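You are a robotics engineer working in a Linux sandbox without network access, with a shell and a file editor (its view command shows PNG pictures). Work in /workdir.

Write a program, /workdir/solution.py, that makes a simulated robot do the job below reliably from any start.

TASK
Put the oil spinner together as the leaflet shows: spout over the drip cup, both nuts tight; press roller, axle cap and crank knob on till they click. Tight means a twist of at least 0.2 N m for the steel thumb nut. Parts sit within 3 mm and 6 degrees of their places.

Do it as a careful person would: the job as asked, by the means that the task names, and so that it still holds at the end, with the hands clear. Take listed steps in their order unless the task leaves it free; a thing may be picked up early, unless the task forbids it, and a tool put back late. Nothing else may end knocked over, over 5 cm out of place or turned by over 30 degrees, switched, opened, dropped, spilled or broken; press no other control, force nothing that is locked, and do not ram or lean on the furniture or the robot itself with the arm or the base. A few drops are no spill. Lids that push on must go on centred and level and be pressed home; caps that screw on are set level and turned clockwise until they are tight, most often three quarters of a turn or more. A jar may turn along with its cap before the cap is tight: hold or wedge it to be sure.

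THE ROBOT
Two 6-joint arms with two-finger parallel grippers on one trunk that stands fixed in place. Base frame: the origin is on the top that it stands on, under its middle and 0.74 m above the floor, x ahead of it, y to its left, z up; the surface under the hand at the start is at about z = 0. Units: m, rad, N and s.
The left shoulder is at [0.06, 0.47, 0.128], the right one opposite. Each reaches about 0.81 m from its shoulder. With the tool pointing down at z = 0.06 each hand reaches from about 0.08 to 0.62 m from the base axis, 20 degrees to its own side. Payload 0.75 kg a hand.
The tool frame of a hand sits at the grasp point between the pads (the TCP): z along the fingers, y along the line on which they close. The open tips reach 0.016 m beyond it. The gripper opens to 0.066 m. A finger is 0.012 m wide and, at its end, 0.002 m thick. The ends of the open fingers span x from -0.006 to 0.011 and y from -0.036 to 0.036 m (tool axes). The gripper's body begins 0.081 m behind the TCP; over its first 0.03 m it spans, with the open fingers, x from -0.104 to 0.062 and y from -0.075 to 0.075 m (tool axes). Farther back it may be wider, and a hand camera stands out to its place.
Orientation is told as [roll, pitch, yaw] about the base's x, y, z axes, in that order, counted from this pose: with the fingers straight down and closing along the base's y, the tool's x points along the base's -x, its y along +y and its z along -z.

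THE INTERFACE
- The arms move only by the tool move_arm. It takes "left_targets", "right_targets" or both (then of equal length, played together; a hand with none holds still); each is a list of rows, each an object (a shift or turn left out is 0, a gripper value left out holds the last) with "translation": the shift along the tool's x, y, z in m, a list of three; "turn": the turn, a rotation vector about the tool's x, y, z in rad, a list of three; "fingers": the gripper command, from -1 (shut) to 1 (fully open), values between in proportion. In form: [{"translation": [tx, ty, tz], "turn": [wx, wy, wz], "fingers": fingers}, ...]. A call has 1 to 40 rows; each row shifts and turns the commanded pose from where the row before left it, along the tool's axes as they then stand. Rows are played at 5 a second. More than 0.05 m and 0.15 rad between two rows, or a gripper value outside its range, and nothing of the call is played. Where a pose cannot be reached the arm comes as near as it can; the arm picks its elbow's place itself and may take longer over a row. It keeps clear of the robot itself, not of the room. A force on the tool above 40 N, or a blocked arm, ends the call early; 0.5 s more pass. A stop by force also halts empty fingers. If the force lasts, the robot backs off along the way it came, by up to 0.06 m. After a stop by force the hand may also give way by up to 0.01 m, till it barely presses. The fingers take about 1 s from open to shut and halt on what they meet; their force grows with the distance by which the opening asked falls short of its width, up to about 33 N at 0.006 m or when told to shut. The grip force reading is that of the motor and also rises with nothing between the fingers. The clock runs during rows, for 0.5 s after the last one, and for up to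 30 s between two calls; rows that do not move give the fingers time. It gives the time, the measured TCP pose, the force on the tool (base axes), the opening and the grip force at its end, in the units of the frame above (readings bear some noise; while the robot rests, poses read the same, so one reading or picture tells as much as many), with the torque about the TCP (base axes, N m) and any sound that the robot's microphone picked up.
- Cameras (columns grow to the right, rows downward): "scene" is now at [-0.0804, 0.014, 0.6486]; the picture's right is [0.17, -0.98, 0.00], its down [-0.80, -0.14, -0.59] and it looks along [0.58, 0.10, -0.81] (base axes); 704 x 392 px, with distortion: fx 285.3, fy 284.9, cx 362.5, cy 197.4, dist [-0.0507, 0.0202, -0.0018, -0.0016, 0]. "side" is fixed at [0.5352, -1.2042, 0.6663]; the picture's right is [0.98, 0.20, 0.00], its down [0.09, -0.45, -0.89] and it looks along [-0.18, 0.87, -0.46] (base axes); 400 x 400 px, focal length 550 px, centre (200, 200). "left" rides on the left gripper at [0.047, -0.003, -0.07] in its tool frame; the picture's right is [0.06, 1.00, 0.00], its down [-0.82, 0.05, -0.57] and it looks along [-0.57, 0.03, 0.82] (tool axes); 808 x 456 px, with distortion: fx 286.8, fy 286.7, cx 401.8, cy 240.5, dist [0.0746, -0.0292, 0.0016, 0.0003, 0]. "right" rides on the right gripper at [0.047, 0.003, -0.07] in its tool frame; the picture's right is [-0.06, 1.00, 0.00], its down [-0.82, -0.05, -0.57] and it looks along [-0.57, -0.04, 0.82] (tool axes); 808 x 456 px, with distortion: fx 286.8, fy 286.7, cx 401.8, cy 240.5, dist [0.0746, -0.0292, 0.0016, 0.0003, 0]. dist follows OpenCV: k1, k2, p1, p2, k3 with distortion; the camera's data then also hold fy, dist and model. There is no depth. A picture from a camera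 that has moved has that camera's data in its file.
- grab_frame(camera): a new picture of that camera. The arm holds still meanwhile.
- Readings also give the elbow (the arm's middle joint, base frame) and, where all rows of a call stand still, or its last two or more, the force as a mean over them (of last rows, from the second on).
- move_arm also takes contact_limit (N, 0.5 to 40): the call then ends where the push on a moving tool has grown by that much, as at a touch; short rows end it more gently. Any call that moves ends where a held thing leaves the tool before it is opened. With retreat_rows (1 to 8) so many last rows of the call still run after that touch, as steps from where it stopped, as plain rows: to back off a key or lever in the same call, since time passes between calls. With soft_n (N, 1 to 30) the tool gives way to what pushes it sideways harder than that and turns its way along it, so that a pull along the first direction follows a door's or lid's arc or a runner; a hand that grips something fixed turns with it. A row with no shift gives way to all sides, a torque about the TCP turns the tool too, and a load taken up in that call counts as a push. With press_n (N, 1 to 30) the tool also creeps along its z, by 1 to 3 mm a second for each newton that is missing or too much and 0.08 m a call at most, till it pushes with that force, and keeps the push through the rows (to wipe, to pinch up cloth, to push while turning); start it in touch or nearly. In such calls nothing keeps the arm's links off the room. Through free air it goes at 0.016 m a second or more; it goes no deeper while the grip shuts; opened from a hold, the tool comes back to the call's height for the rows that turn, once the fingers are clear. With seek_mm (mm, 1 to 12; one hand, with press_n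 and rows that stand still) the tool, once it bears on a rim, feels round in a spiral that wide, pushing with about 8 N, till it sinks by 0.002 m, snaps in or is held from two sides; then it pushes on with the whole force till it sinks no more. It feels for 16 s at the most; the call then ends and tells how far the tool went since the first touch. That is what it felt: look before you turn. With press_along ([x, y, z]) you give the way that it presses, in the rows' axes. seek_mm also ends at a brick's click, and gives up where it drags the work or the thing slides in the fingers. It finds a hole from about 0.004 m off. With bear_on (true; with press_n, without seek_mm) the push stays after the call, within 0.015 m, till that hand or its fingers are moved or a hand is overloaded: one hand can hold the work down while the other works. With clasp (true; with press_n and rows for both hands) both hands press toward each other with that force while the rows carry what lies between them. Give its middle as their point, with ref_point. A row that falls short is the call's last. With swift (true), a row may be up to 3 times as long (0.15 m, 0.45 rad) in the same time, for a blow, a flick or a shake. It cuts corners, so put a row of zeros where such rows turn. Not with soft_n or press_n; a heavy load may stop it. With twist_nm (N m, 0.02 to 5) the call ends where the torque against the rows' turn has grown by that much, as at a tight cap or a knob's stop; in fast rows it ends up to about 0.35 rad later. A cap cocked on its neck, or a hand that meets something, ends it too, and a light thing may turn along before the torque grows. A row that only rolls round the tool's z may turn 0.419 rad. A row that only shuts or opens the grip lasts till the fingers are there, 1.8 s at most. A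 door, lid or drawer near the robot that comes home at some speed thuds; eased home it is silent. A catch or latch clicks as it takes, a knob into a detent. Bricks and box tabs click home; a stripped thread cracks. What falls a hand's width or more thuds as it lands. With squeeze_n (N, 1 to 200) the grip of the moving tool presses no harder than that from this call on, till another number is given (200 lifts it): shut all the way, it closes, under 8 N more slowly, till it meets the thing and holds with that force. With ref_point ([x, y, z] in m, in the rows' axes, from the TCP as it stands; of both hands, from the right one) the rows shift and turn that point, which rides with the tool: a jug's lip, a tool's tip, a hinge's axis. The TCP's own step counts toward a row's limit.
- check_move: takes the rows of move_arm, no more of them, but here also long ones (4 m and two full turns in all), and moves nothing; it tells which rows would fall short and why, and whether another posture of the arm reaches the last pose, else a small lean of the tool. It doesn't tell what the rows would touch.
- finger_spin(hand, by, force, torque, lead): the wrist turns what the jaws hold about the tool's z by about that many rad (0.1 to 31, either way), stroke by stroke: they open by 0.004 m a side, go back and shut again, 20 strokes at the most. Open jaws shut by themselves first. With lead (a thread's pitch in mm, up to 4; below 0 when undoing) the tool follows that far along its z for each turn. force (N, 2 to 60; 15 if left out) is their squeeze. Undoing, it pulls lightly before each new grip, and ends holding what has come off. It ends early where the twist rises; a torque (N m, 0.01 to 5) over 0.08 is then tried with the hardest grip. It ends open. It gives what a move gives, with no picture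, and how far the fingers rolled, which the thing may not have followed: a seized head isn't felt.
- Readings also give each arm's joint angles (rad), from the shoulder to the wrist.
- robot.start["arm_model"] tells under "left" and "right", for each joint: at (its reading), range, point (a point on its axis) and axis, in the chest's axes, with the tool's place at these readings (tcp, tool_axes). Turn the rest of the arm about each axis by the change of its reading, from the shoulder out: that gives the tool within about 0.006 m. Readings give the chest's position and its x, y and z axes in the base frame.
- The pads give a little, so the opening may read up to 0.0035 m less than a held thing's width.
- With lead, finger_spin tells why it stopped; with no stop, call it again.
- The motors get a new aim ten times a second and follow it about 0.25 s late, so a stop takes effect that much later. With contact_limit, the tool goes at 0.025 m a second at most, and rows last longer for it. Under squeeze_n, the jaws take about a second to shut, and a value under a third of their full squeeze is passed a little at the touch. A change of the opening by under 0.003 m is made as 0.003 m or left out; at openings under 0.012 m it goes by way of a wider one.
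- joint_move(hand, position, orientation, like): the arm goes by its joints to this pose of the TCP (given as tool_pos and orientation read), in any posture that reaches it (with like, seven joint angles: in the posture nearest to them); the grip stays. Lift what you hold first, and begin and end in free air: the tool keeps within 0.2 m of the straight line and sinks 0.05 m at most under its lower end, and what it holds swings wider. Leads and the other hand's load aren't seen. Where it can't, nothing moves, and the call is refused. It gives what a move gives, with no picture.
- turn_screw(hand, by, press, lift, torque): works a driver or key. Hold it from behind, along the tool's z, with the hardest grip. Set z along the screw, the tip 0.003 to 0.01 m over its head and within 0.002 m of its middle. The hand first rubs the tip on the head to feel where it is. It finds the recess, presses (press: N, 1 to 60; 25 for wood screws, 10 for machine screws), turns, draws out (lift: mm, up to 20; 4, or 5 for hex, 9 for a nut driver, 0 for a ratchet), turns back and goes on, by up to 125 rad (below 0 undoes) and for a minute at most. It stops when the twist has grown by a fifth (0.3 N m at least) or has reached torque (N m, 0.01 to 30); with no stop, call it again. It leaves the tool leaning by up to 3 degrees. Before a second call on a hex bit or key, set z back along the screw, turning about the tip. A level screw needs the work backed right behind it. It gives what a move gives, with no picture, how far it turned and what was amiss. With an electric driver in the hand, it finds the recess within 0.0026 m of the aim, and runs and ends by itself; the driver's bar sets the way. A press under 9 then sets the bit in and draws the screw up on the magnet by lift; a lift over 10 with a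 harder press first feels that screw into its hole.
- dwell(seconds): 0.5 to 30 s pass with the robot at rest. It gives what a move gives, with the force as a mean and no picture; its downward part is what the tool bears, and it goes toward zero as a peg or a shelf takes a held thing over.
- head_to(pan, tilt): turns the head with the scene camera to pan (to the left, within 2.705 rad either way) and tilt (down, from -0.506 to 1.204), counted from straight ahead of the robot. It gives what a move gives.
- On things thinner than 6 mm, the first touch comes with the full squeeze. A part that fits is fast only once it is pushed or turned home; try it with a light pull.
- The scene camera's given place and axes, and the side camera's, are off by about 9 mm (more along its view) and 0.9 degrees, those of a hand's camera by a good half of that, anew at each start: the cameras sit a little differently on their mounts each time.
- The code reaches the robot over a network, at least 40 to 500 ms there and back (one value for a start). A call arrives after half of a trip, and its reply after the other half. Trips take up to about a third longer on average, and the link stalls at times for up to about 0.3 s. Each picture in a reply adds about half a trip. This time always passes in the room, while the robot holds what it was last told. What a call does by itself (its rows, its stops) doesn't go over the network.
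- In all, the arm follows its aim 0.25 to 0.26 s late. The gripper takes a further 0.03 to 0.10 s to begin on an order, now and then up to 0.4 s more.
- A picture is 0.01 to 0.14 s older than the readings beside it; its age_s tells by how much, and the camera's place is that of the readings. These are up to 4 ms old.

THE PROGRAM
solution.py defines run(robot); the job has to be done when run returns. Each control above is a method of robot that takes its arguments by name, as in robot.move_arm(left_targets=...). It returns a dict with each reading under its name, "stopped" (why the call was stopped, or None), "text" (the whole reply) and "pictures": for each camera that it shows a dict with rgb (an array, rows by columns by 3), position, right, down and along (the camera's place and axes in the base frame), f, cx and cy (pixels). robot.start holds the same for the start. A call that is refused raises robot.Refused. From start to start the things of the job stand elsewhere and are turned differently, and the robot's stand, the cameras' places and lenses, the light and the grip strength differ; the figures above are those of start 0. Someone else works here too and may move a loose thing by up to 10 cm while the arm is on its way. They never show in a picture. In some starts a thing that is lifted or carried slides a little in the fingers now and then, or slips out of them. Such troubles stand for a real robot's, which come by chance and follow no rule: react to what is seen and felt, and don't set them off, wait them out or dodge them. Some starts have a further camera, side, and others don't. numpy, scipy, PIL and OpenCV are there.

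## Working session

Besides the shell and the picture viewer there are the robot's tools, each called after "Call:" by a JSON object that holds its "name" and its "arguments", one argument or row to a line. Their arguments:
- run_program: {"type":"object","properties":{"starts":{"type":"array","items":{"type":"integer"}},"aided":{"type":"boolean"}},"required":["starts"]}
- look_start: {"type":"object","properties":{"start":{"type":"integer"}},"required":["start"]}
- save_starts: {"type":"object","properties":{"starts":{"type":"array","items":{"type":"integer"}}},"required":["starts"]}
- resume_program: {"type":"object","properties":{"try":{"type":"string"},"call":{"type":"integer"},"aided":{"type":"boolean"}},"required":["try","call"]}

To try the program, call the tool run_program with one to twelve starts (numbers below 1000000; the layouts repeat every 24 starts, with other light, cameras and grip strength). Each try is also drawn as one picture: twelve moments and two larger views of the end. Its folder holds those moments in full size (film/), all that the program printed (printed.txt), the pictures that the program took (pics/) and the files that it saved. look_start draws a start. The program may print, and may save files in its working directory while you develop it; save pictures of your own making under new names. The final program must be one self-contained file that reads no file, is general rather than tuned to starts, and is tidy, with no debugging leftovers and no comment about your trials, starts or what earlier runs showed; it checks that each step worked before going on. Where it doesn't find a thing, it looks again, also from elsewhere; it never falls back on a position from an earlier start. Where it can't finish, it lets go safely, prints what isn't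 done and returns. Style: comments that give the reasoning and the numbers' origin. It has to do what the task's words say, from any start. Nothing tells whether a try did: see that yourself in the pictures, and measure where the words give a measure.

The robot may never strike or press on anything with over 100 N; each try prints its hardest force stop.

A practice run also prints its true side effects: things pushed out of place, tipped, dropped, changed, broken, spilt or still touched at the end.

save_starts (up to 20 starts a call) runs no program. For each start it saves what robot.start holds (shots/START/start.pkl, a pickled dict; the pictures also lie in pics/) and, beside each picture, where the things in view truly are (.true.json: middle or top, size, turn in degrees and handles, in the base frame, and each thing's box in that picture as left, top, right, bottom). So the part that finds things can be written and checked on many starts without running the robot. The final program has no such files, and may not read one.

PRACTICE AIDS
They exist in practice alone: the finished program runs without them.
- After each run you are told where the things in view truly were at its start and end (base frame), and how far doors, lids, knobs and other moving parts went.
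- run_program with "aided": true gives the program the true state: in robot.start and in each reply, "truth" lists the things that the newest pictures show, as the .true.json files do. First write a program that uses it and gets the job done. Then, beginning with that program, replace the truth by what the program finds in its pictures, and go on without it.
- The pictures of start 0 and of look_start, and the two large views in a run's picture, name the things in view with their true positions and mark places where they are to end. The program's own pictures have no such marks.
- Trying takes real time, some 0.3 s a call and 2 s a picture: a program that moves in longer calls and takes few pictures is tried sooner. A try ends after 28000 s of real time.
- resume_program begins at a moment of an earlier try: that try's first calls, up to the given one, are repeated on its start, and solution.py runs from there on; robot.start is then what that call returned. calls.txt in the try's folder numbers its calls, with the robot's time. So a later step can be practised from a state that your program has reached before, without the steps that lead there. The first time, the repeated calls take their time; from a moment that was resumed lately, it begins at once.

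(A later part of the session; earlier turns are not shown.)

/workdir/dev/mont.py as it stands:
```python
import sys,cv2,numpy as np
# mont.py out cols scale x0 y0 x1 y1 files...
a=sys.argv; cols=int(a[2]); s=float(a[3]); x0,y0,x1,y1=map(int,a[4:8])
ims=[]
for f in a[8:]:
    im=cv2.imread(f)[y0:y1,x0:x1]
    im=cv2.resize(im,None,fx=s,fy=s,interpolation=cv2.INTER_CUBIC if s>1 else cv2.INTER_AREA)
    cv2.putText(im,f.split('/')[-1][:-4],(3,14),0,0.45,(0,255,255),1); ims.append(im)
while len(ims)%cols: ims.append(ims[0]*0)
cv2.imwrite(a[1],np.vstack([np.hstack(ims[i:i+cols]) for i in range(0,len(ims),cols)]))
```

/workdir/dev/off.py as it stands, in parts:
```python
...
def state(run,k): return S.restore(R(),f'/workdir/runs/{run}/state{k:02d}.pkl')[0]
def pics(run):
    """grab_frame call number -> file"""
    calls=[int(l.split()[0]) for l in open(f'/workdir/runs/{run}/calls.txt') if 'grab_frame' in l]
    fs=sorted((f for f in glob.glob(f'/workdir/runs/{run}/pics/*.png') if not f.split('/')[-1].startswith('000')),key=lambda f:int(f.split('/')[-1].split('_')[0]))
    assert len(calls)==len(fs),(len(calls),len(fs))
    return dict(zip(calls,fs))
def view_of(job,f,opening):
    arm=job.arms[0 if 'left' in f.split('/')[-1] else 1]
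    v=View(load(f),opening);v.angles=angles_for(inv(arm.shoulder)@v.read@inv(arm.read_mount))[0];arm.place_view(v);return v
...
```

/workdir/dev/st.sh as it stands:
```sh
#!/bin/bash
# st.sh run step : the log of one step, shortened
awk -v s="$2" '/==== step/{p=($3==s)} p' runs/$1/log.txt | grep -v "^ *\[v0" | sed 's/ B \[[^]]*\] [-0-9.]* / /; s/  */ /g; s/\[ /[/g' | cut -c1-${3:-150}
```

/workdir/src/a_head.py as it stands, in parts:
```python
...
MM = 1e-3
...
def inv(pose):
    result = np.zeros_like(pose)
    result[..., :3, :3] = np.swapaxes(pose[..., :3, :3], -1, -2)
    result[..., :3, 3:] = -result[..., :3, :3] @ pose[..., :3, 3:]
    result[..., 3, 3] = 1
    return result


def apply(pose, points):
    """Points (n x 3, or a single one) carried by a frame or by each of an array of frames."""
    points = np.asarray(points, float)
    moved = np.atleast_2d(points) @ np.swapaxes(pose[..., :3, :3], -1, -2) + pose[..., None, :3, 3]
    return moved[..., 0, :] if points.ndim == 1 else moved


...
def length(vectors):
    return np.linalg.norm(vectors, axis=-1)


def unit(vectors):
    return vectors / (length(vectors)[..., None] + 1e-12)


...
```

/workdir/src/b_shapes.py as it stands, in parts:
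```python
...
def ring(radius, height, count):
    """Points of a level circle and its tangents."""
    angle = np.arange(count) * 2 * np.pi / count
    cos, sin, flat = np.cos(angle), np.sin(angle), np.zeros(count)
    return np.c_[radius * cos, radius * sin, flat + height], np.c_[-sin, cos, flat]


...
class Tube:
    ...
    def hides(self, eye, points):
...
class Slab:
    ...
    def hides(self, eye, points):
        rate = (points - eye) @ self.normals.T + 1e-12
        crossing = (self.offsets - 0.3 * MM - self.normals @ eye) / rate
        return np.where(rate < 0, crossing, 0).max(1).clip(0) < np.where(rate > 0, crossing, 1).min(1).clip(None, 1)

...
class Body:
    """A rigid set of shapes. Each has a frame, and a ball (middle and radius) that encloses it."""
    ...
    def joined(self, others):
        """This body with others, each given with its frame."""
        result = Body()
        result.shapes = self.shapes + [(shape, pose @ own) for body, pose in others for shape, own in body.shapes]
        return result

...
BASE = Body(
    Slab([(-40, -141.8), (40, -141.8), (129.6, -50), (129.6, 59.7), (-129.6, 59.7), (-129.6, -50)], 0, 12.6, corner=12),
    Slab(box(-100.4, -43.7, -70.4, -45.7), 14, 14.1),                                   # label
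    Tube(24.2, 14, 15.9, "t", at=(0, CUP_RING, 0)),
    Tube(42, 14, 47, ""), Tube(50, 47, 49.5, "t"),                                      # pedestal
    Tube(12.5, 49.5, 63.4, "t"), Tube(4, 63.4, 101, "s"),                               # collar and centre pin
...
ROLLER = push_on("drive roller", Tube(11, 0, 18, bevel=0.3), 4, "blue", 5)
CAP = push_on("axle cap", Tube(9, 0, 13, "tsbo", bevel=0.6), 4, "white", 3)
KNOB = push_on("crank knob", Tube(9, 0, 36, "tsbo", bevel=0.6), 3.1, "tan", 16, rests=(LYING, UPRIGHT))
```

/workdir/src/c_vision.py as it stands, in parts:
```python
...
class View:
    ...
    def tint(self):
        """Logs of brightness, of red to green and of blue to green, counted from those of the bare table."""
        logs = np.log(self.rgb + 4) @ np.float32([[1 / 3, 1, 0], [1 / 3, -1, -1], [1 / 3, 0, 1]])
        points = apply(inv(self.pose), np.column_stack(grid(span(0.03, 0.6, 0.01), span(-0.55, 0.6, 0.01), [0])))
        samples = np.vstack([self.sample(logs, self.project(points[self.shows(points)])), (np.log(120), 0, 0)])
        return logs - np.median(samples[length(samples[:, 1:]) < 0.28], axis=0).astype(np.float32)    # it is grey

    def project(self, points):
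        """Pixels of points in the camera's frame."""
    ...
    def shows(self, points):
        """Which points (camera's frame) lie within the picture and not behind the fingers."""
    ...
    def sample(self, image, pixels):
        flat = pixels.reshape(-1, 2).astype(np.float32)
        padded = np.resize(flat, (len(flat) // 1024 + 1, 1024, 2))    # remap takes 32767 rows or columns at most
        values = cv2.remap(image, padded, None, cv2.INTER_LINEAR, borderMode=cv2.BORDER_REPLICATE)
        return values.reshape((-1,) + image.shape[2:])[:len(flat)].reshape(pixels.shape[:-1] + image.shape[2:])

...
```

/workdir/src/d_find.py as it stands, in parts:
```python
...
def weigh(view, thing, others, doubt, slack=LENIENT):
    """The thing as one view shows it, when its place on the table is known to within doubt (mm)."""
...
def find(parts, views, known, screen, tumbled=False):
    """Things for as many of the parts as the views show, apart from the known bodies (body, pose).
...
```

View /tmp/m.jpg

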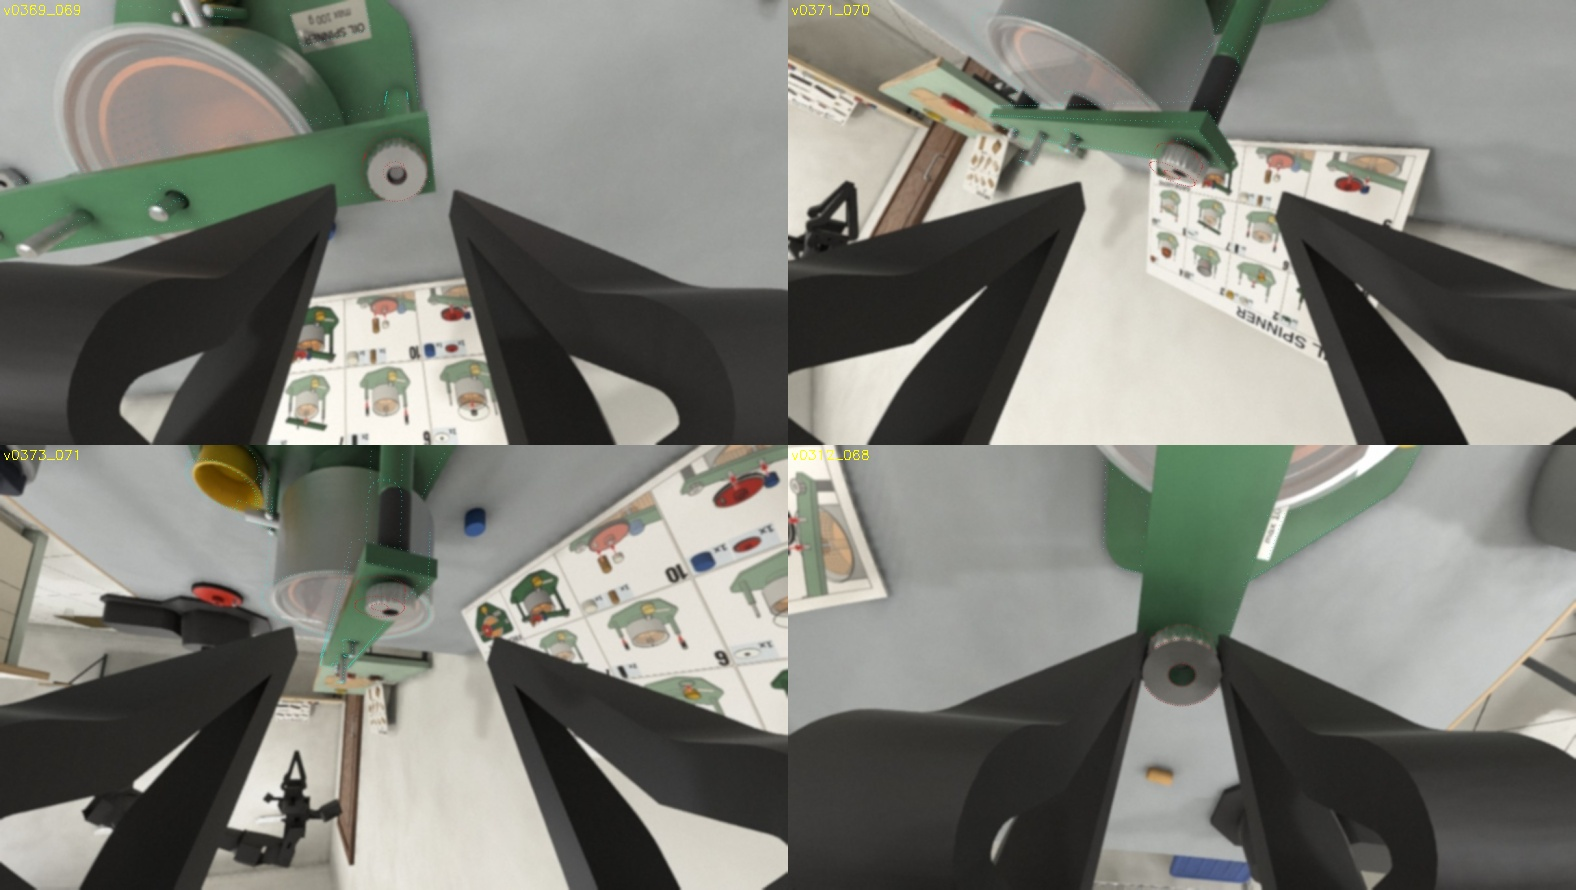

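```bash
cd /workdir; for s in 2 4; do echo "#### $s"; dev/st.sh 028_start$s 7 150 | grep -v "^measure\|^chain\|^spot\|^slip\| rest " | head -64; done
```

```text
#### 2
==== step 7 call 348 time 535.80 cpu 67.01
move bridge bar right True 30.00
gripped bridge bar 35.60 32.90
 T [362. 61. 21.] tilt 0 yaw 253.00 [0.0, 0.041] inhand err [-0.3 -0.69 0.51]
grip bridge bar 0.80 214 [-0.18 0.08 -0.36 0.83 -0.04 -0.22] free 0.84 [-0.17 0.03 0.1 0.12 0.04 -0.2 ]
 T [0. 5. 206.] tilt 1 yaw 0.00 [0.185, 0.228] inhand err [0.64 -0.42 -0.56]
base 0.00 0 [0. 0. 0. 0.] 0.00
 off [0.13 -0.5 -0.57 0.55 4.29 37.66]
 T [0. 5. 206.] tilt 1 yaw 0.00 [0.185, 0.228] inhand err [0.64 -0.42 -0.56]
 T [2. 3. 193.] tilt 1 yaw 0.00 [0.171, 0.214] inhand err [0.59 -0.88 0.07]
base 0.00 0 [0. 0. 0. 0.] 0.00
 off [0.28 -0.53 -0.24 1.7 1.84 24.1 ]
settled 0.45 3.11
in -10.08 [-0.05 0.05 -0.21 -0.15 0.55 13.92] [17.1, 19.7, 2.8]
down [0.22 1.3 -0.47 -1.71 0.93 10.92] [8.6, 9.2, 18.0]
MISHAP the bridge bar does not go all the way down
 T [373. 70. 95.] tilt 1 yaw -89.00 [0.071, 0.118] inhand err [-0.32 -0.48 -0.31]
SLIPPED
orient bridge bar [0.65] -0.73
move bridge bar right True 37.00
MISHAP the bridge bar is no longer where it was
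dumped hunt 400
 TRUE bridge bar [389. -305. 21.] tilt 0 [0.0, 0.041]
fallen bridge bar 0.87 [0.39 -0.31 0.02] 0.00 False
orient bridge bar [0.43] -0.62
move bridge bar right True 37.00
gripped bridge bar 35.50 32.80
 T [356. 14. 21.] tilt 0 yaw -89.00 [0.0, 0.041] inhand err [-1. -0.22 0.34]
grip bridge bar 0.93 201 [0.17 -0.03 0.38 0.46 0.01 -0.98] free 0.95 [0.14 0.01 -0.12 0.02 -0.02 -0.07]
 T [2. 7. 208.] tilt 0 yaw -1.00 [0.187, 0.228] inhand err [0.09 -0.28 -0.38]
base 0.00 0 [0. 0. 0. 0.] 0.00
 off [0.02 -0.32 -0.58 2.07 6.48 39.44]
 T [2. 7. 208.] tilt 0 yaw -1.00 [0.187, 0.228] inhand err [0.09 -0.28 -0.38]
 T [1. 5. 193.] tilt 0 yaw 0.00 [0.172, 0.213] inhand err [0.75 -0.85 0.08]
base 0.00 0 [0. 0. 0. 0.] 0.00
 off [0.14 -0.14 -0.35 0.83 4.19 24.45]
settled 1.12 2.99
in -8.85 [0.05 0.13 -0.02 -0.25 0.05 15.15] [17.1, 20.2, 2.2]
down [0.06 0.64 -0.08 -0.8 0.52 6.39] [7.1, 7.4, 14.4]
 T [0. 1. 174.] tilt 3 yaw 0.00 [0.148, 0.2] 
base 0.00 6 [0. -0. 0. 0.] 0.00
seated bridge bar 0.50 0.59 148 [-0.48 0.73 0. -0.27 0.38 9.05]
 T [0. 1. 174.] tilt 3 yaw 0.00 [0.148, 0.2] 
base 0.64 132 [-0.25 0.99 -0.08 0.09] 1.14
seated bridge bar 0.62 0.69 254 [-0.5 2.52 -0. 0.13 0.42 5.47]
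 T [0. 1. 174.] tilt 3 yaw 0.00 [0.148, 0.2] 
base 0.66 134 [-0.25 0.95 -0.1 0.15] 1.12
seated bridge bar 0.61 0.69 255 [-0.58 2.46 -0. 0.02 0.31 5.68]
NOT SEATED
MISHAP the bridge bar does not sit in its place
 T [0. 1. 174.] tilt 3 yaw 0.00 [0.148, 0.2] 
base fits [0. 0.52 0.21 0.23 0.18 0.17 0.2 0.27 0.14]
move bridge bar left False 19.48
 T [0. 1. 174.] tilt 3 yaw 0.00 [0.148, 0.2] 
 T [0. 1. 174.] tilt 3 yaw 0.00 [0.148, 0.2] 
gripped bridge bar 35.50 32.70
 T [0. 1. 172.] tilt 2 yaw 0.00 [0.148, 0.197] inhand err [-0.05 1.4 -1.81]
grip bridge bar 0.79 214 [-0.02 -0.55 -0.38 2.44 -0.25 0.67] free 0.87 [-0.06 -0.31 0.18 -0.69 0.24 1.11]
 T [-319. 60. 93.] tilt 0 yaw 61.00 [0.072, 0.114] inhand err [-0.32 -0.67 -0.48]
move bridge bar left True 8.00
gripped bridge bar 35.50 32.60
 T [-316. 61. 21.] tilt 0 yaw 61.00 [0.0, 0.041] inhand err [-2.07 -0.61 0.54]
grip bridge bar 0.86 216 [-0.1 0.2 -0.12 0.38 0. -0.28] free 0.88 [-0.26 0.04 0.02 0.12 0.01 -0.16]
 T [1. 0. 215.] tilt 1 yaw 0.00 [0.193, 0.238] inhand err [-0.29 0.16 -0.34]
#### 4
==== step 7 call 247 time 535.40 cpu 74.68
move bridge bar right True 15.00
gripped bridge bar 35.70 25.90
 T [278. 90. 21.] tilt 0 yaw -8.00 [0.0, 0.041] inhand err [0.72 0.1 0.61]
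grip bridge bar 0.91 245 [-0.01 -0.11 0.04 -0.18 0.06 0.03] free 0.92 [0.02 -0.03 -0.01 -0.04 -0.01 0.08]
 T [-1. 1. 212.] tilt 0 yaw 0.00 [0.191, 0.233] inhand err [0.33 0.31 -0.23]
base 0.36 11 [0. -0.11 -0.22 0.01] 0.25
 off [0.2 0.25 -0.07 -0.83 1.46 43.52]
 T [-1. 1. 212.] tilt 0 yaw 0.00 [0.19, 0.233] inhand err [0.33 0.31 -0.23]
 T [0. 0. 190.] tilt 1 yaw 0.00 [0.168, 0.212] inhand err [0.2 0.31 -0.01]
base 0.50 28 [-0.1 -1.15 -0.12 0.02] 1.19
 off [-0.26 -0.72 0.1 0.8 0.59 21.53]
settled 0.21 3.24
in -8.27 [0.14 -0.15 -0.06 0.24 0.57 15.73] [8.8, 20.2, 1.9]
down [0.43 0.94 0.06 -0.25 0.33 10.84] [8.6, 19.7, 7.2]
MISHAP the bridge bar does not go all the way down
 T [441. 142. 94.] tilt 3 yaw -61.00 [0.067, 0.122] inhand err [2.09 0.64 -3.22]
SLIPPED
orient bridge bar [0.29] -0.79
move bridge bar right True 30.00
gripped bridge bar 35.70 25.70
 T [439. 140. 21.] tilt 0 yaw -60.00 [0.0, 0.041] inhand err [1.23 0.65 0.88]
grip bridge bar 0.95 178 [0.03 -0.1 0.13 -0.12 0.02 -0.14] free 0.96 [0.16 -0. -0.08 0. 0.01 -0. ]
 T [-1. 0. 205.] tilt 3 yaw 0.00 [0.177, 0.232] inhand err [-0.39 -0.18 -3.31]
 wide 0.30 0.92 [-0.43 -3.82 0.31 0.72 -0.05 2.23]
SLIPPED
base 0.00 0 [0. 0. 0. 0.] 0.00
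 off [-0.87 3.35 -0.09 -1.87 0.59 35.94]
 T [-1. 0. 205.] tilt 3 yaw 0.00 [0.177, 0.233] inhand err [-0.53 0.17 0.28]
 T [0. 0. 194.] tilt 1 yaw 0.00 [0.173, 0.216] inhand err [-0.32 -0.32 -0.32]
base 0.00 0 [0. 0. 0. 0.] 0.00
 off [-0.01 -0.16 0.05 -0.18 0.91 25.75]
settled 0.45 1.82
in -9.66 [-0. -0.12 -0.25 -0.73 -0.04 14.34] [9.3, 18.7, 3.0]
down [0.67 1.21 0. -1.04 0.6 10.05] [8.0, 18.6, 7.6]
MISHAP the bridge bar does not go all the way down
 T [441. 142. 96.] tilt 1 yaw -60.00 [0.073, 0.119] inhand err [1.11 0.51 0.72]
SLIPPED
orient bridge bar [0.62] -0.78
move bridge bar right True 15.00
gripped bridge bar 35.70 26.00
 T [439. 140. 21.] tilt 0 yaw -60.00 [0.0, 0.041] inhand err [0.67 0.29 0.56]
grip bridge bar 0.93 245 [0. -0.01 0.08 0.16 0.03 -0.09] free 0.92 [-0.02 0.02 0.01 0.01 0.01 -0.06]
 T [-3. 2. 203.] tilt 5 yaw 0.00 [0.172, 0.235] inhand err [0.78 1.61 -5.69]
 wide 0.39 0.92 [-0.03 4.89 0.12 0.87 -0.02 3.46]
SLIPPED
base 0.44 9 [0.01 0.14 -0.12 0. ] 0.19
 off [-0.16 -5.03 -0.18 -0.45 1.8 34.89]
 T [-3. 2. 203.] tilt 5 yaw 0.00 [0.172, 0.235] inhand err [0.72 0.43 -0.33]
 T [0. 1. 191.] tilt 0 yaw 0.00 [0.17, 0.212] inhand err [0.41 -0.54 -0.21]
SLIPPED
base 0.00 0 [0. 0. 0. 0.] 0.00
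 off [-0.21 -0.12 -0.05 -0.13 1.09 22.37]
settled 0.41 2.46
in -9.52 [-0.08 -0. -0.1 0.6 0.57 14.48] [-0.4, 2.3, 2.8]
down [-0.02 -0.12 0.02 0.76 -1.24 0.72] [2.1, 2.5, 3.0]
 T [1. 0. 169.] tilt 0 yaw 0.00 [0.148, 0.189] 
base 0.44 16 [-0.08 -0.28 0.53 0. ] 0.73
seated bridge bar 0.72 0.76 188 [-0.21 -0.13 0. 0.17 -0.04 -0.4 ]
```

```bash
cd /workdir; dev/st.sh 028_start4 10 150 | grep -v "^measure\|^chain\|^spot\|^slip\| rest \|^base\|BLOCKED" | head -50; dev/st.sh 028_start4 13 150 | grep -v "^measure\|^chain\|^spot\|^slip\| rest \|^base\|BLOCKED\|^orient" | head -50
```

```text
==== step 10 call 520 time 1128.40 cpu 85.54
move hand wheel right True 15.00
gripped hand wheel 18.60 26.70
 T [239. -37. 13.] tilt 0 yaw 65.00 [0.0, 0.025] inhand err [0.02 0.85 0.85]
grip hand wheel 0.77 294 [0.05 -0.26 -0.17 -0.56 0.05 0.27] free 0.78 [-0.01 -0.11 -0.28 0.01 0.02 0.01]
 T [50. -1. 221.] tilt 0 yaw -1.00 [0.208, 0.234] inhand err [-0.64 1.15 0.32]
 off [0.37 0.2 -0.65 0.05 -0.08 50.16]
 T [50. -1. 221.] tilt 0 yaw -1.00 [0.208, 0.234] inhand err [-0.64 1.15 0.32]
 T [51. -1. 205.] tilt 0 yaw -1.00 [0.193, 0.218] inhand err [-0.8 0.3 0.76]
 off [0.12 0.11 -0.17 0.57 -0.14 34.11]
settled 0.22 2.74
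in -5.06 [0.12 0.29 -0.45 1.26 -0.45 25.94] [6.2, 16.5, 6.1]
 T [51. 0. 205.] tilt 0 yaw -1.00 [0.193, 0.218] inhand err [-0.08 0.73 0.2 ]
 off [0.05 -0.19 -0.25 0.81 0.52 34.11]
settled 0.15 3.30
in -2.65 [0.29 0.31 -0.01 1.07 -0.05 28.35] [6.6, 15.9, 8.0]
 T [50. -2. 205.] tilt 1 yaw -1.00 [0.192, 0.218] inhand err [-0.64 1.14 0.37]
 off [-0.09 -0.03 -0.09 0.02 -1.43 34.04]
settled 0.61 3.13
in -3.56 [0.56 0.58 -0.21 0.91 -0.81 27.44] [4.3, 14.5, 6.0]
 T [50. -1. 206.] tilt 0 yaw -1.00 [0.193, 0.219] inhand err [-0.6 0.61 1. ]
 off [0.11 -0.12 -0.12 -0.59 -0.39 34.71]
settled 0.12 3.50
in -2.26 [0.37 0.38 -0.07 0.73 -0.62 28.74] [6.1, 15.6, 10.3]
 T [51. -1. 204.] tilt 1 yaw -1.00 [0.191, 0.218] inhand err [-0.65 0.36 0.49]
 off [-0.05 -0.3 0.06 0.41 -0.16 32.95]
settled 0.67 2.84
in -2.33 [0.34 0.51 0.24 0.76 -0.12 28.67] [4.2, 14.3, 7.4]
 T [53. -2. 204.] tilt 1 yaw -1.00 [0.191, 0.218] inhand err [-0.48 0.77 0.35]
 off [-0.17 -0.14 -0.02 2.71 -1.32 33.29]
settled 0.33 2.15
in -4.15 [0.49 0.43 -0. 2.19 -0.85 26.85] [8.2, 17.0, 6.1]
 T [53. -3. 204.] tilt 1 yaw -1.00 [0.191, 0.218] inhand err [-0.64 1. 0.09]
 off [0. -0.24 -0.05 2.77 -2.24 33.25]
settled 0.57 3.75
in -4.44 [0.37 0.47 0.09 1.66 -1.32 26.56] [7.2, 15.3, 6.2]
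 T [52. -2. 204.] tilt 1 yaw -1.00 [0.191, 0.218] inhand err [-0.5 1.14 0.35]
 off [-0.16 -0.05 0.03 2.12 -1.53 33.28]
settled 0.43 4.37
in -5.88 [0.25 0.03 0.05 1.42 -0.79 25.12] [7.5, 16.5, 5.7]
down [0.3 0.02 -0.3 1.76 -1.27 1.41] [10.1, 18.5, 4.3]
 T [52. -2. 170.] tilt 0 yaw -1.00 [0.158, 0.183] 
seated hand wheel 0.78 0.78 288 [0.25 0. 0. 1.32 -0.55 -0.94]
==== step 13 call 636 time 1318.70 cpu 91.46
move crank knob left True -35.00
gripped crank knob 17.10 26.30
 T [-122. -189. 10.] tilt 89 yaw 1.00 [-0.003, 0.023] inhand err [1.52 1.05 1.18]
grip crank knob 0.70 114 [0.02 -0.1 -0.17 -0.34 -0.21 0.16] free 0.91 [0.4 -5.44 -0.48 0.63 0.13 -0.07]
 T [79. -4. 221.] tilt 179 yaw 135.00 [0.203, 0.24] inhand err [-0.72 1.25 -1.27]
wheel False [0. 0. 15. 0. 0. 0.]
 off [0.38 -0.14 0.77 -0.53 -1.5 35.21]
 T [79. -4. 222.] tilt 179 yaw 135.00 [0.204, 0.24] inhand err [-0.72 1.25 -0.27]
 T [80. -3. 202.] tilt 179 yaw 135.00 [0.184, 0.22] inhand err [-0.89 1.78 -1.22]
 wide 0.66 0.37 [-0.06 18.39 0.33 -4.05 -0.17 3.46]
wheel False [0. 0. 21. 0. 0. 0.]
 off [0.13 0. 0.78 0.74 -0.51 16.05]
settled 0.27 1.89
in 0.87 [0.01 -1.15 0.54 0.24 -0.5 14.87] [0.0, -0.2, 10.2]
 T [78. -2. 203.] tilt 179 yaw 134.00 [0.185, 0.221] inhand err [-1.09 1.55 -1.34]
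 wide 0.70 0.43 [-0. 18.37 0.1 -3.51 -0.09 2.64]
wheel False [0. 0. 19.5 0. 0. 0. ]
 off [-0.11 0.01 0.17 -1.19 0.52 17.29]
settled 0.49 2.82
in 0.79 [0.25 -0.99 0.51 -0.57 3.29 14.79] [-1.7, 0.7, 6.9]
 T [78. -1. 202.] tilt 179 yaw 134.00 [0.184, 0.22] inhand err [-1.01 1.22 -1.04]
 wide 0.65 0.29 [-0.24 19.32 0.59 -4.46 -0.2 1.99]
wheel False [0. 0. -30. 0. 0. 0.]
 off [0.19 0.01 0.06 -1.82 1.55 15.79]
settled 0.20 2.04
in 1.00 [0.08 -1.1 0.4 -0.29 1.11 15. ] [3.8, -3.2, 12.9]
 T [77. -4. 203.] tilt 179 yaw 134.00 [0.184, 0.221] inhand err [-1.04 1.92 -0.65]
wheel False [0. 0. 19.5 0. 0. 0. ]
 off [0.31 0.41 -0.08 -2.18 -1.4 16.32]
settled 0.66 1.55
in 0.86 [0.04 -0.98 0.52 -0.83 0.06 14.86] [1.9, -0.6, 11.5]
 T [83. -1. 203.] tilt 178 yaw 134.00 [0.185, 0.221] inhand err [-1.28 1.9 -1. ]
wheel False [0. 0. 0. 0. 0. 0.]
 off [0.14 0.23 0.07 3.88 1.92 17.23]
settled 0.64 2.39
in 0.58 [-0.31 -1.05 0.6 5.99 1.52 14.58] [6.0, -4.9, 12.9]
 T [83. -2. 203.] tilt 176 yaw 134.00 [0.184, 0.222] inhand err [-1.52 2. -0.78]
SLIPPED
wheel False [0. 0. 0. 0. 0. 0.]
 off [-1.03 -0.77 0.1 4.05 0.48 16.81]
settled 0.57 2.24
in 0.95 [-0.12 -1.35 -0.02 5.08 0.4 14.95] [3.1, -1.9, 11.7]
 T [77. -5. 204.] tilt 173 yaw 134.00 [0.184, 0.223] inhand err [-1.05 2.3 -0.59]
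SLIPPED
wheel False [0. 0. -18. 0. 0. 0.]
 off [-1.13 -3.42 -0.02 -1.9 -2.9 17.66]
settled 0.50 3.26
in 1.40 [-0.13 -1.28 -0.06 1.99 -3.59 15.4 ] [2.4, -3.1, 14.6]
 T [78. -4. 202.] tilt 164 yaw 134.00 [0.181, 0.223] inhand err [-0.73 1.63 -0.55]
```

```bash
cd /workdir; for s in 2 3 4; do dev/st.sh 028_start$s 13 150 | grep " T " | tail -1; done; grep -n "knob" runs/028_start4/log.txt | grep -v "slip?\|measure" | sed 's/  */ /g' | cut -c1-170 | head -40
```

```text
 T [80.31 -0.59 187. ] tilt 0 yaw -14.00 [0.169, 0.205] 
 T [79.27 1.39 187. ] tilt 0 yaw 190.00 [0.169, 0.205] 
 T [82. -2. 187.] tilt 0 yaw 29.00 [0.169, 0.205] 
43:found crank knob 0.84 [0.39 0.13 0.01] 1.57
73:later crank knob inf
76:orient crank knob [0.06] 0.00
79:orient crank knob [ 0.06 -0.06] 0.00
82:orient crank knob [0. 0. 0.] -0.01
85:orient crank knob [0. 0. 0. 0.] -0.11
88:orient crank knob [0. 0. 0. 0. 0.] -0.23
89:MISHAP cannot tell which way the crank knob faces
104:later crank knob inf
107:orient crank knob [0.13] 0.00
110:orient crank knob [0.14 0.09] 0.00
113:orient crank knob [ 0.13 0.1 -0.1 ] 0.00
116:orient crank knob [ 0.14 0.09 -0.11 0.24] 0.00
117:chain crank knob 17.97 [('left', np.int64(25)), ('left', np.int64(11))]
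122:gripped crank knob 17.10 25.90
123:grip crank knob 0.75 81 [-0. 0.06 -0.2 -0.22 -0.12 0.44] free 0.89 [ 0.02 1.45 -0.28 -0. 0.06 0.08]
767:chain crank knob 6.94 [('left', np.int64(11))]
768:move crank knob left True -35.00
773:gripped crank knob 17.10 26.30
775:grip crank knob 0.70 114 [ 0.02 -0.1 -0.17 -0.34 -0.21 0.16] free 0.91 [ 0.4 -5.44 -0.48 0.63 0.13 -0.07]
894:MISHAP the crank knob does not go onto its pin
899:MISHAP the crank knob is no longer where it was
901:found crank knob 0.85 [ 0.09 -0.26 0.01] 1.57
904:orient crank knob [0.] -0.28
905:chain crank knob 5.11 [('right', np.int64(11))]
906:move crank knob right True -35.00
911:gripped crank knob 16.20 26.20
913:grip crank knob 0.61 96 [-0.01 0.01 0.12 -0.72 0.19 -0.48] free 0.76 [-0.12 -0.43 0.17 0.15 -0.05 -0.81]
959:seated crank knob 0.53 0.62 74 [ 0.42 0.29 -0. -0.08 -1.27 -0.65]
```

```bash
cd /workdir; sed -n 73,126p runs/028_start4/log.txt | sed 's/  */ /g' | cut -c1-120 | grep -v "^base\|^spot"; ls runs/028_start4 | head -30
```

```text
later crank knob inf
measure crank knob 0.79 [-0.58 -0.83 -0.03]
 [v0070_000]
orient crank knob [0.06] 0.00
measure crank knob 0.83 [ 0.4 0.26 -0.05]
 [v0072_001]
orient crank knob [ 0.06 -0.06] 0.00
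measure crank knob 0.83 [ 0.05 -0.09 -0.05]
 [v0074_002]
orient crank knob [0. 0. 0.] -0.01
measure crank knob 0.85 [-0.22 0.36 -0.05]
 [v0076_003]
orient crank knob [0. 0. 0. 0.] -0.11
measure crank knob 0.81 [ 0.12 -0.15 -0.04]
 [v0078_004]
orient crank knob [0. 0. 0. 0. 0.] -0.23
MISHAP cannot tell which way the crank knob faces
later bearing bush 0.08
later drip cup 0.80
later drum 0.00
later basket 0.00
later lid 0.00
later spacer sleeve 0.02
later spacer sleeve 0.00
later bridge bar 0.08
later thumb nut 0.02
later thumb nut 0.00
later hand wheel 0.12
later drive roller 0.00
later axle cap 0.00
later crank knob inf
measure crank knob 0.83 [-0.14 -0.31 -0.02]
 [v0083_005]
orient crank knob [0.13] 0.00
measure crank knob 0.84 [ 0.27 0.54 -0.03]
 [v0085_006]
orient crank knob [0.14 0.09] 0.00
measure crank knob 0.80 [-0.04 -0.11 -0.05]
 [v0087_007]
orient crank knob [ 0.13 0.1 -0.1 ] 0.00
measure crank knob 0.80 [-0.04 -0.49 -0.03]
 [v0089_008]
orient crank knob [ 0.14 0.09 -0.11 0.24] 0.00
chain crank knob 17.97 [('left', np.int64(25)), ('left', np.int64(11))]
measure crank knob 0.77 [-0.34 -0.9 -0.05]
 [v0092_009]
measure crank knob 0.70 [ 0.05 0.22 -0.11]
 [v0094_010]
gripped crank knob 17.10 25.90
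grip crank knob 0.75 81 [-0. 0.06 -0.2 -0.22 -0.12 0.44] free 0.89 [ 0.02 1.45 -0.28 -0. 0.06 0.08]
 [v0096_011]
slip? crank knob 0.85 0.47 [-0.06 -0.77 -0.55 -0.28 -0.11 0.64] 17.10 votes 82 0 0 0
measure crank knob 0.75 [ 0.47 -2.73 -0.07]
calls.txt
film
film.png
log.txt
pics
printed.txt
solution.py
state00.pkl
state01.pkl
state02.pkl
state03.pkl
state04.pkl
state05.pkl
state06.pkl
state07.pkl
state08.pkl
state09.pkl
state10.pkl
state11.pkl
state12.pkl
state13.pkl
state14.pkl
v0070_000.jpg
v0072_001.jpg
v0074_002.jpg
v0076_003.jpg
v0078_004.jpg
v0083_005.jpg
v0085_006.jpg
v0087_007.jpg
```

```bash
cd /workdir; R=runs/028_start4; python dev/mont.py /tmp/m.jpg 3 1.1 380 60 860 380 $R/v0070_000.jpg $R/v0072_001.jpg $R/v0074_002.jpg $R/v0076_003.jpg $R/v0078_004.jpg $R/v0083_005.jpg $R/v0085_006.jpg $R/v0087_007.jpg $R/v0089_008.jpg; cat dev/off.py
```

```text
"""Offline helpers: load a run's state and pictures."""
import sys,json,glob,re,os,pickle;sys.path.insert(0,'/workdir')
os.chdir('/tmp')
import solution as S
from solution import *
U6=np.repeat([DEG,MM],3)
def load(f):
    d=json.load(open(f[:-4]+'.json'));d['rgb']=cv2.imread(f)[...,::-1].copy();return d
class R:
    start={};Refused=Exception
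def state(run,k): return S.restore(R(),f'/workdir/runs/{run}/state{k:02d}.pkl')[0]
def pics(run):
    """grab_frame call number -> file"""
    calls=[int(l.split()[0]) for l in open(f'/workdir/runs/{run}/calls.txt') if 'grab_frame' in l]
    fs=sorted((f for f in glob.glob(f'/workdir/runs/{run}/pics/*.png') if not f.split('/')[-1].startswith('000')),key=lambda f:int(f.split('/')[-1].split('_')[0]))
    assert len(calls)==len(fs),(len(calls),len(fs))
    return dict(zip(calls,fs))
def view_of(job,f,opening):
    arm=job.arms[0 if 'left' in f.split('/')[-1] else 1]
    v=View(load(f),opening);v.angles=angles_for(inv(arm.shoulder)@v.read@inv(arm.read_mount))[0];arm.place_view(v);return v
def draw(view,items,scale=2,gamma=0.7):
    im=cv2.resize(((view.rgb.clip(0,255)/255)**gamma*255).astype(np.uint8)[...,::-1],None,fx=scale,fy=scale,interpolation=cv2.INTER_CUBIC)
    for k,(body,pose,*o) in enumerate(items):
        for q in view.outline(body,pose,*o)[1]:
            cv2.circle(im,tuple(np.round((q+.5)*scale-.5).astype(int).tolist()),1,[(0,0,255),(0,255,0),(255,0,255)][k%3],-1)
    return im
```

View /tmp/m.jpg

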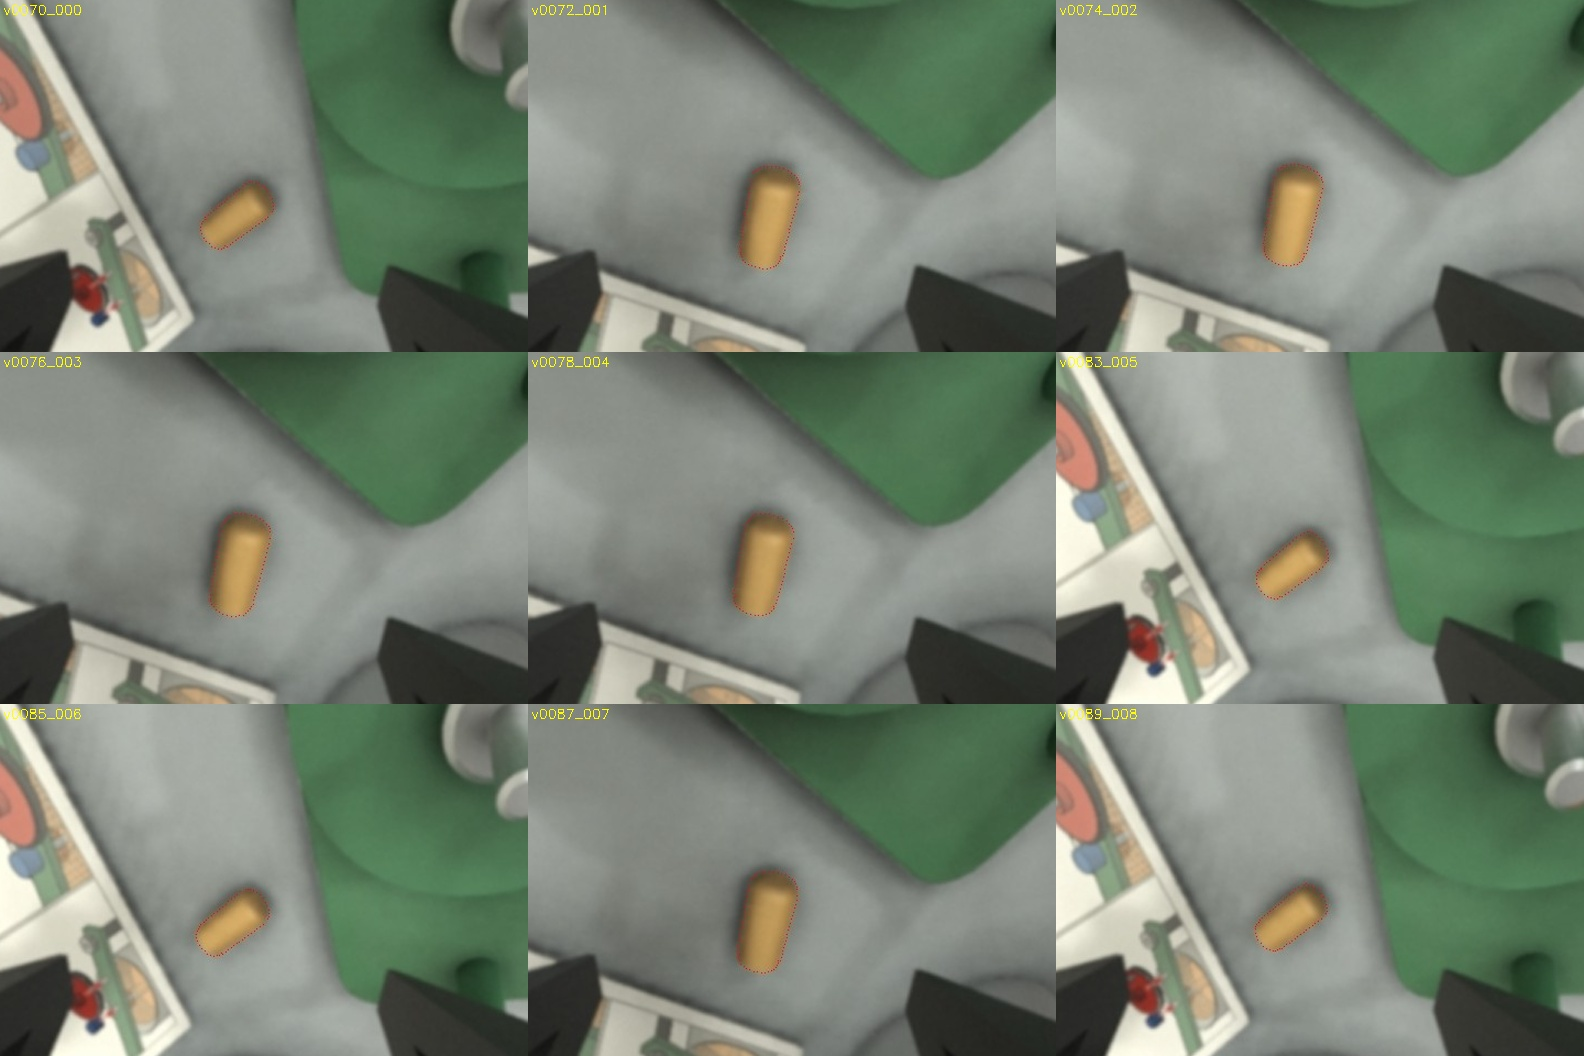

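```bash
cd /workdir; for d in runs/02[5-8]_start*; do grep -B2 "^orient crank knob" $d/log.txt | grep -v "^measure\|^--" | tr -d '\n' | sed 's/  */ /g; s/orient crank knob//g' | cut -c1-260 | sed "s|^|$(basename $d) |"; echo; done | grep -v '^$' | grep -v "028_start4"; grep -h "^orient \(axle\|drive\)" runs/02[78]*/log.txt | sed 's/  */ /g' | head -16
```

```text
027_start0  [v0638_108] [0.] 0.00 [v0640_109] [0. 0.] 0.00 [v0642_110] [0. 0. 0.] 0.00 [v0644_111] [0. 0. 0. 0.] 0.00 [v0646_112] [0. 0. 0. 0. 0.] 0.00 [v0651_113] [0.] 0.00 [v0653_114] [0. 0.] 0.00 [v0655_115] [0. 0. 0.] 0.00 [v0657_116] [0. 0. 0. 0.] 0.00 [v0659_117] [
028_start2  [v0730_129] [0.2] 0.00 [v0732_130] [0.17 0.17] 0.00
028_start3  [v0545_088] [0.] -0.15 [v0547_089] [0. 0.] -0.40
orient drive roller [0. 0. 0.] -1.90
orient axle cap [0. 0. 0.] -1.84
orient axle cap [0.] -0.64
orient axle cap [0.] -0.64
orient drive roller [0. 0. 0.] -1.89
orient axle cap [0. 0. 0.] -1.93
orient drive roller [0. 0. 0.] -1.91
orient axle cap [0. 0. 0.] -0.94
orient drive roller [0. 0. 0.] -1.73
orient axle cap [0. 0. 0.] -1.59
orient drive roller [0. 0. 0.] -1.90
orient axle cap [0. 0. 0.] -1.74
orient drive roller [0. 0. 0.] -1.78
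orient axle cap [0. 0. 0.] -1.41
orient drive roller [0. 0. 0.] -1.54
orient axle cap [0. 0. 0.] -1.81
```

```bash
cd /workdir; python dev/mont.py /tmp/m.jpg 3 1.1 380 60 860 380 runs/028_start2/v0730_129.jpg runs/028_start2/v0732_130.jpg runs/028_start3/v0545_088.jpg runs/028_start3/v0547_089.jpg $(ls runs/028_start2/v07[3-4]*_13[1-2].jpg) $(ls runs/028_start3/v05*_09[0-1].jpg)  runs/028_start4/v0094_010.jpg
```

```text
(no output)
```

View /tmp/m.jpg

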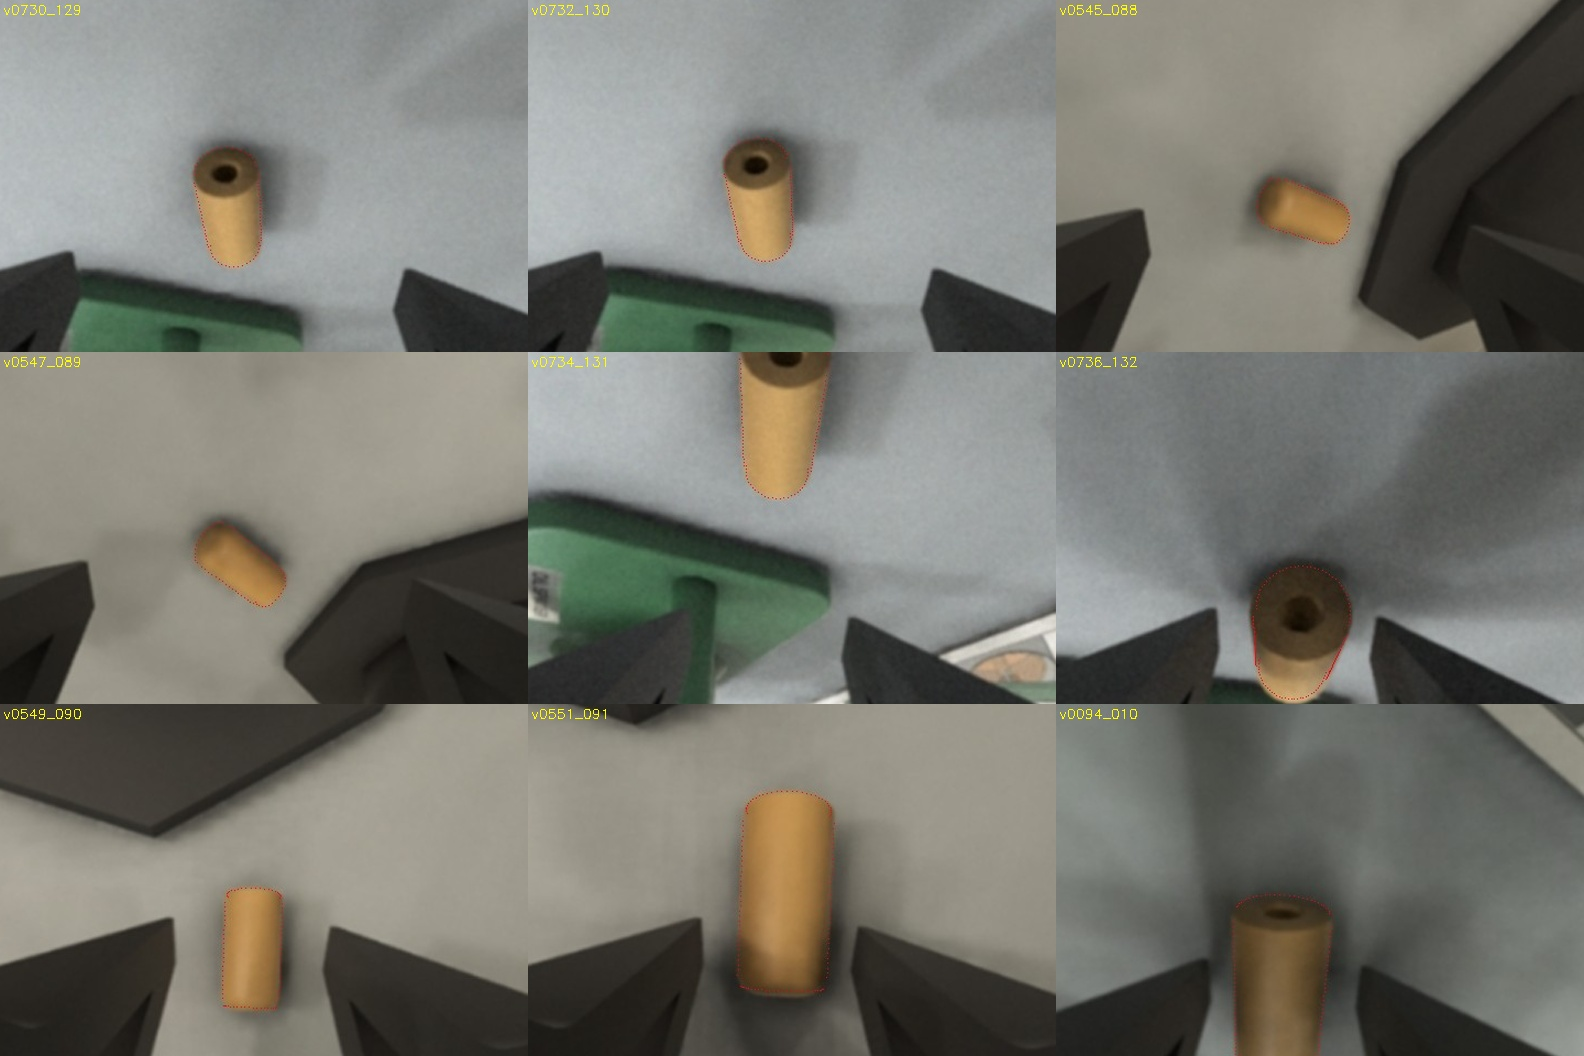

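```bash
cd /workdir; cat > /tmp/hole.py <<'E'
exec(open('/workdir/dev/off.py').read())
S.note=lambda *a:None
def test(v,th,bore,others):
    seen=weigh(v,th,others,3)
    if seen.merit<0.3: return
    for k,pose in enumerate(seen.pose@th.part.turns):
        eye=v.pose[:3,3];c=pose[:3,3];facing=-pose[:3,Z]@unit(eye-c)
        if facing<0.15: continue
        pts=apply(pose,np.vstack([ring(bore*0.4,0,8)[0],ring(bore+2.7*MM,0,16)[0]]))
        loc=apply(inv(v.pose),pts)
        if not v.shows(loc).all() or others.hides(eye,pts).any(): continue
        b=v.sample(v.tint[...,0],v.project(loc));ri=b[8:]
        size=bore*facing*v.focal[0]/length(eye-c)
        yield k,facing,size,np.mean(ri)-b[:8].mean(),np.median(ri)-b[:8].mean(),((ri[:8]+ri[8:])/2).min()-b[:8].mean()
for run,lo,hi,k in [('028_start2',728,737,13),('028_start3',543,552,13),('028_start4',68,95,0),('028_start4',636,645,13),('028_start2',20,66,0),('028_start3',20,66,0)]:
    job=state(run,k);ps=pics(run)
    things=[t for t in job.loose if t.part in (KNOB,CAP,ROLLER)]
    if lo==68:
        vs=[view_of(job,ps[c],0.066) for c in ps if 68<=c<=89 and 'scene' not in ps[c]]
        things=[t for t in find([KNOB],vs,[(BASE,job.base)],None)]
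    for c in ps:
        if lo<=c<=hi and 'scene' not in ps[c]:
            v=view_of(job,ps[c],0.066 if c not in (734,736,549,551,92,94) else 0.032)
            for th in things:
                if length(v.pose[:3,3]-th.middle)<0.4 and v.shows(apply(inv(v.pose),[th.middle]))[0]:
                    for r in test(v,th,{KNOB:3.1,CAP:4,ROLLER:4}[th.part]*MM,Body().joined([(BASE,job.base)])): print(run[-1],c,th.part.name[-6:],r[0],np.round(r[1:],2))
E
python /tmp/hole.py 2>&1 | awk '{k=$1 $3 $4; if ($3=="knob" || n[k]++<3) print}' | head -70
```

```text
2 730 k knob 1 [0.71 4.65 1.05 1.07 1.  ]
2 732 k knob 1 [0.71 4.63 1.   1.05 0.94]
2 734 k knob 1 [0.65 4.92 0.71 0.75 0.66]
3 545 k knob 0 [0.63 3.06 0.06 0.03 0.03]
3 547 k knob 0 [ 0.5   2.46  0.02  0.04 -0.03]
4 70 k knob 0 [ 0.53  2.08  0.06  0.   -0.03]
4 72 k knob 0 [ 0.49  2.46  0.05  0.   -0.07]
4 74 k knob 0 [ 0.49  2.42  0.02  0.01 -0.09]
2 24 roller 1 [ 0.84  2.87  0.01  0.   -0.01]
2 37 roller 1 [ 0.8   2.36  0.01  0.01 -0.01]
2 43 roller 1 [0.73 2.58 0.01 0.01 0.  ]
2 57 le cap 1 [ 0.88  3.08 -0.04 -0.03 -0.06]
2 59 le cap 1 [ 0.79  2.53 -0.03 -0.03 -0.04]
3 39 le cap 1 [ 0.79  2.57 -0.06 -0.03 -0.09]
3 53 roller 1 [ 0.97  3.95 -0.01 -0.01 -0.01]
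3 53 le cap 1 [ 0.75  2.31 -0.03 -0.02 -0.05]
3 57 le cap 1 [ 0.99  3.99 -0.01 -0.01 -0.01]
```

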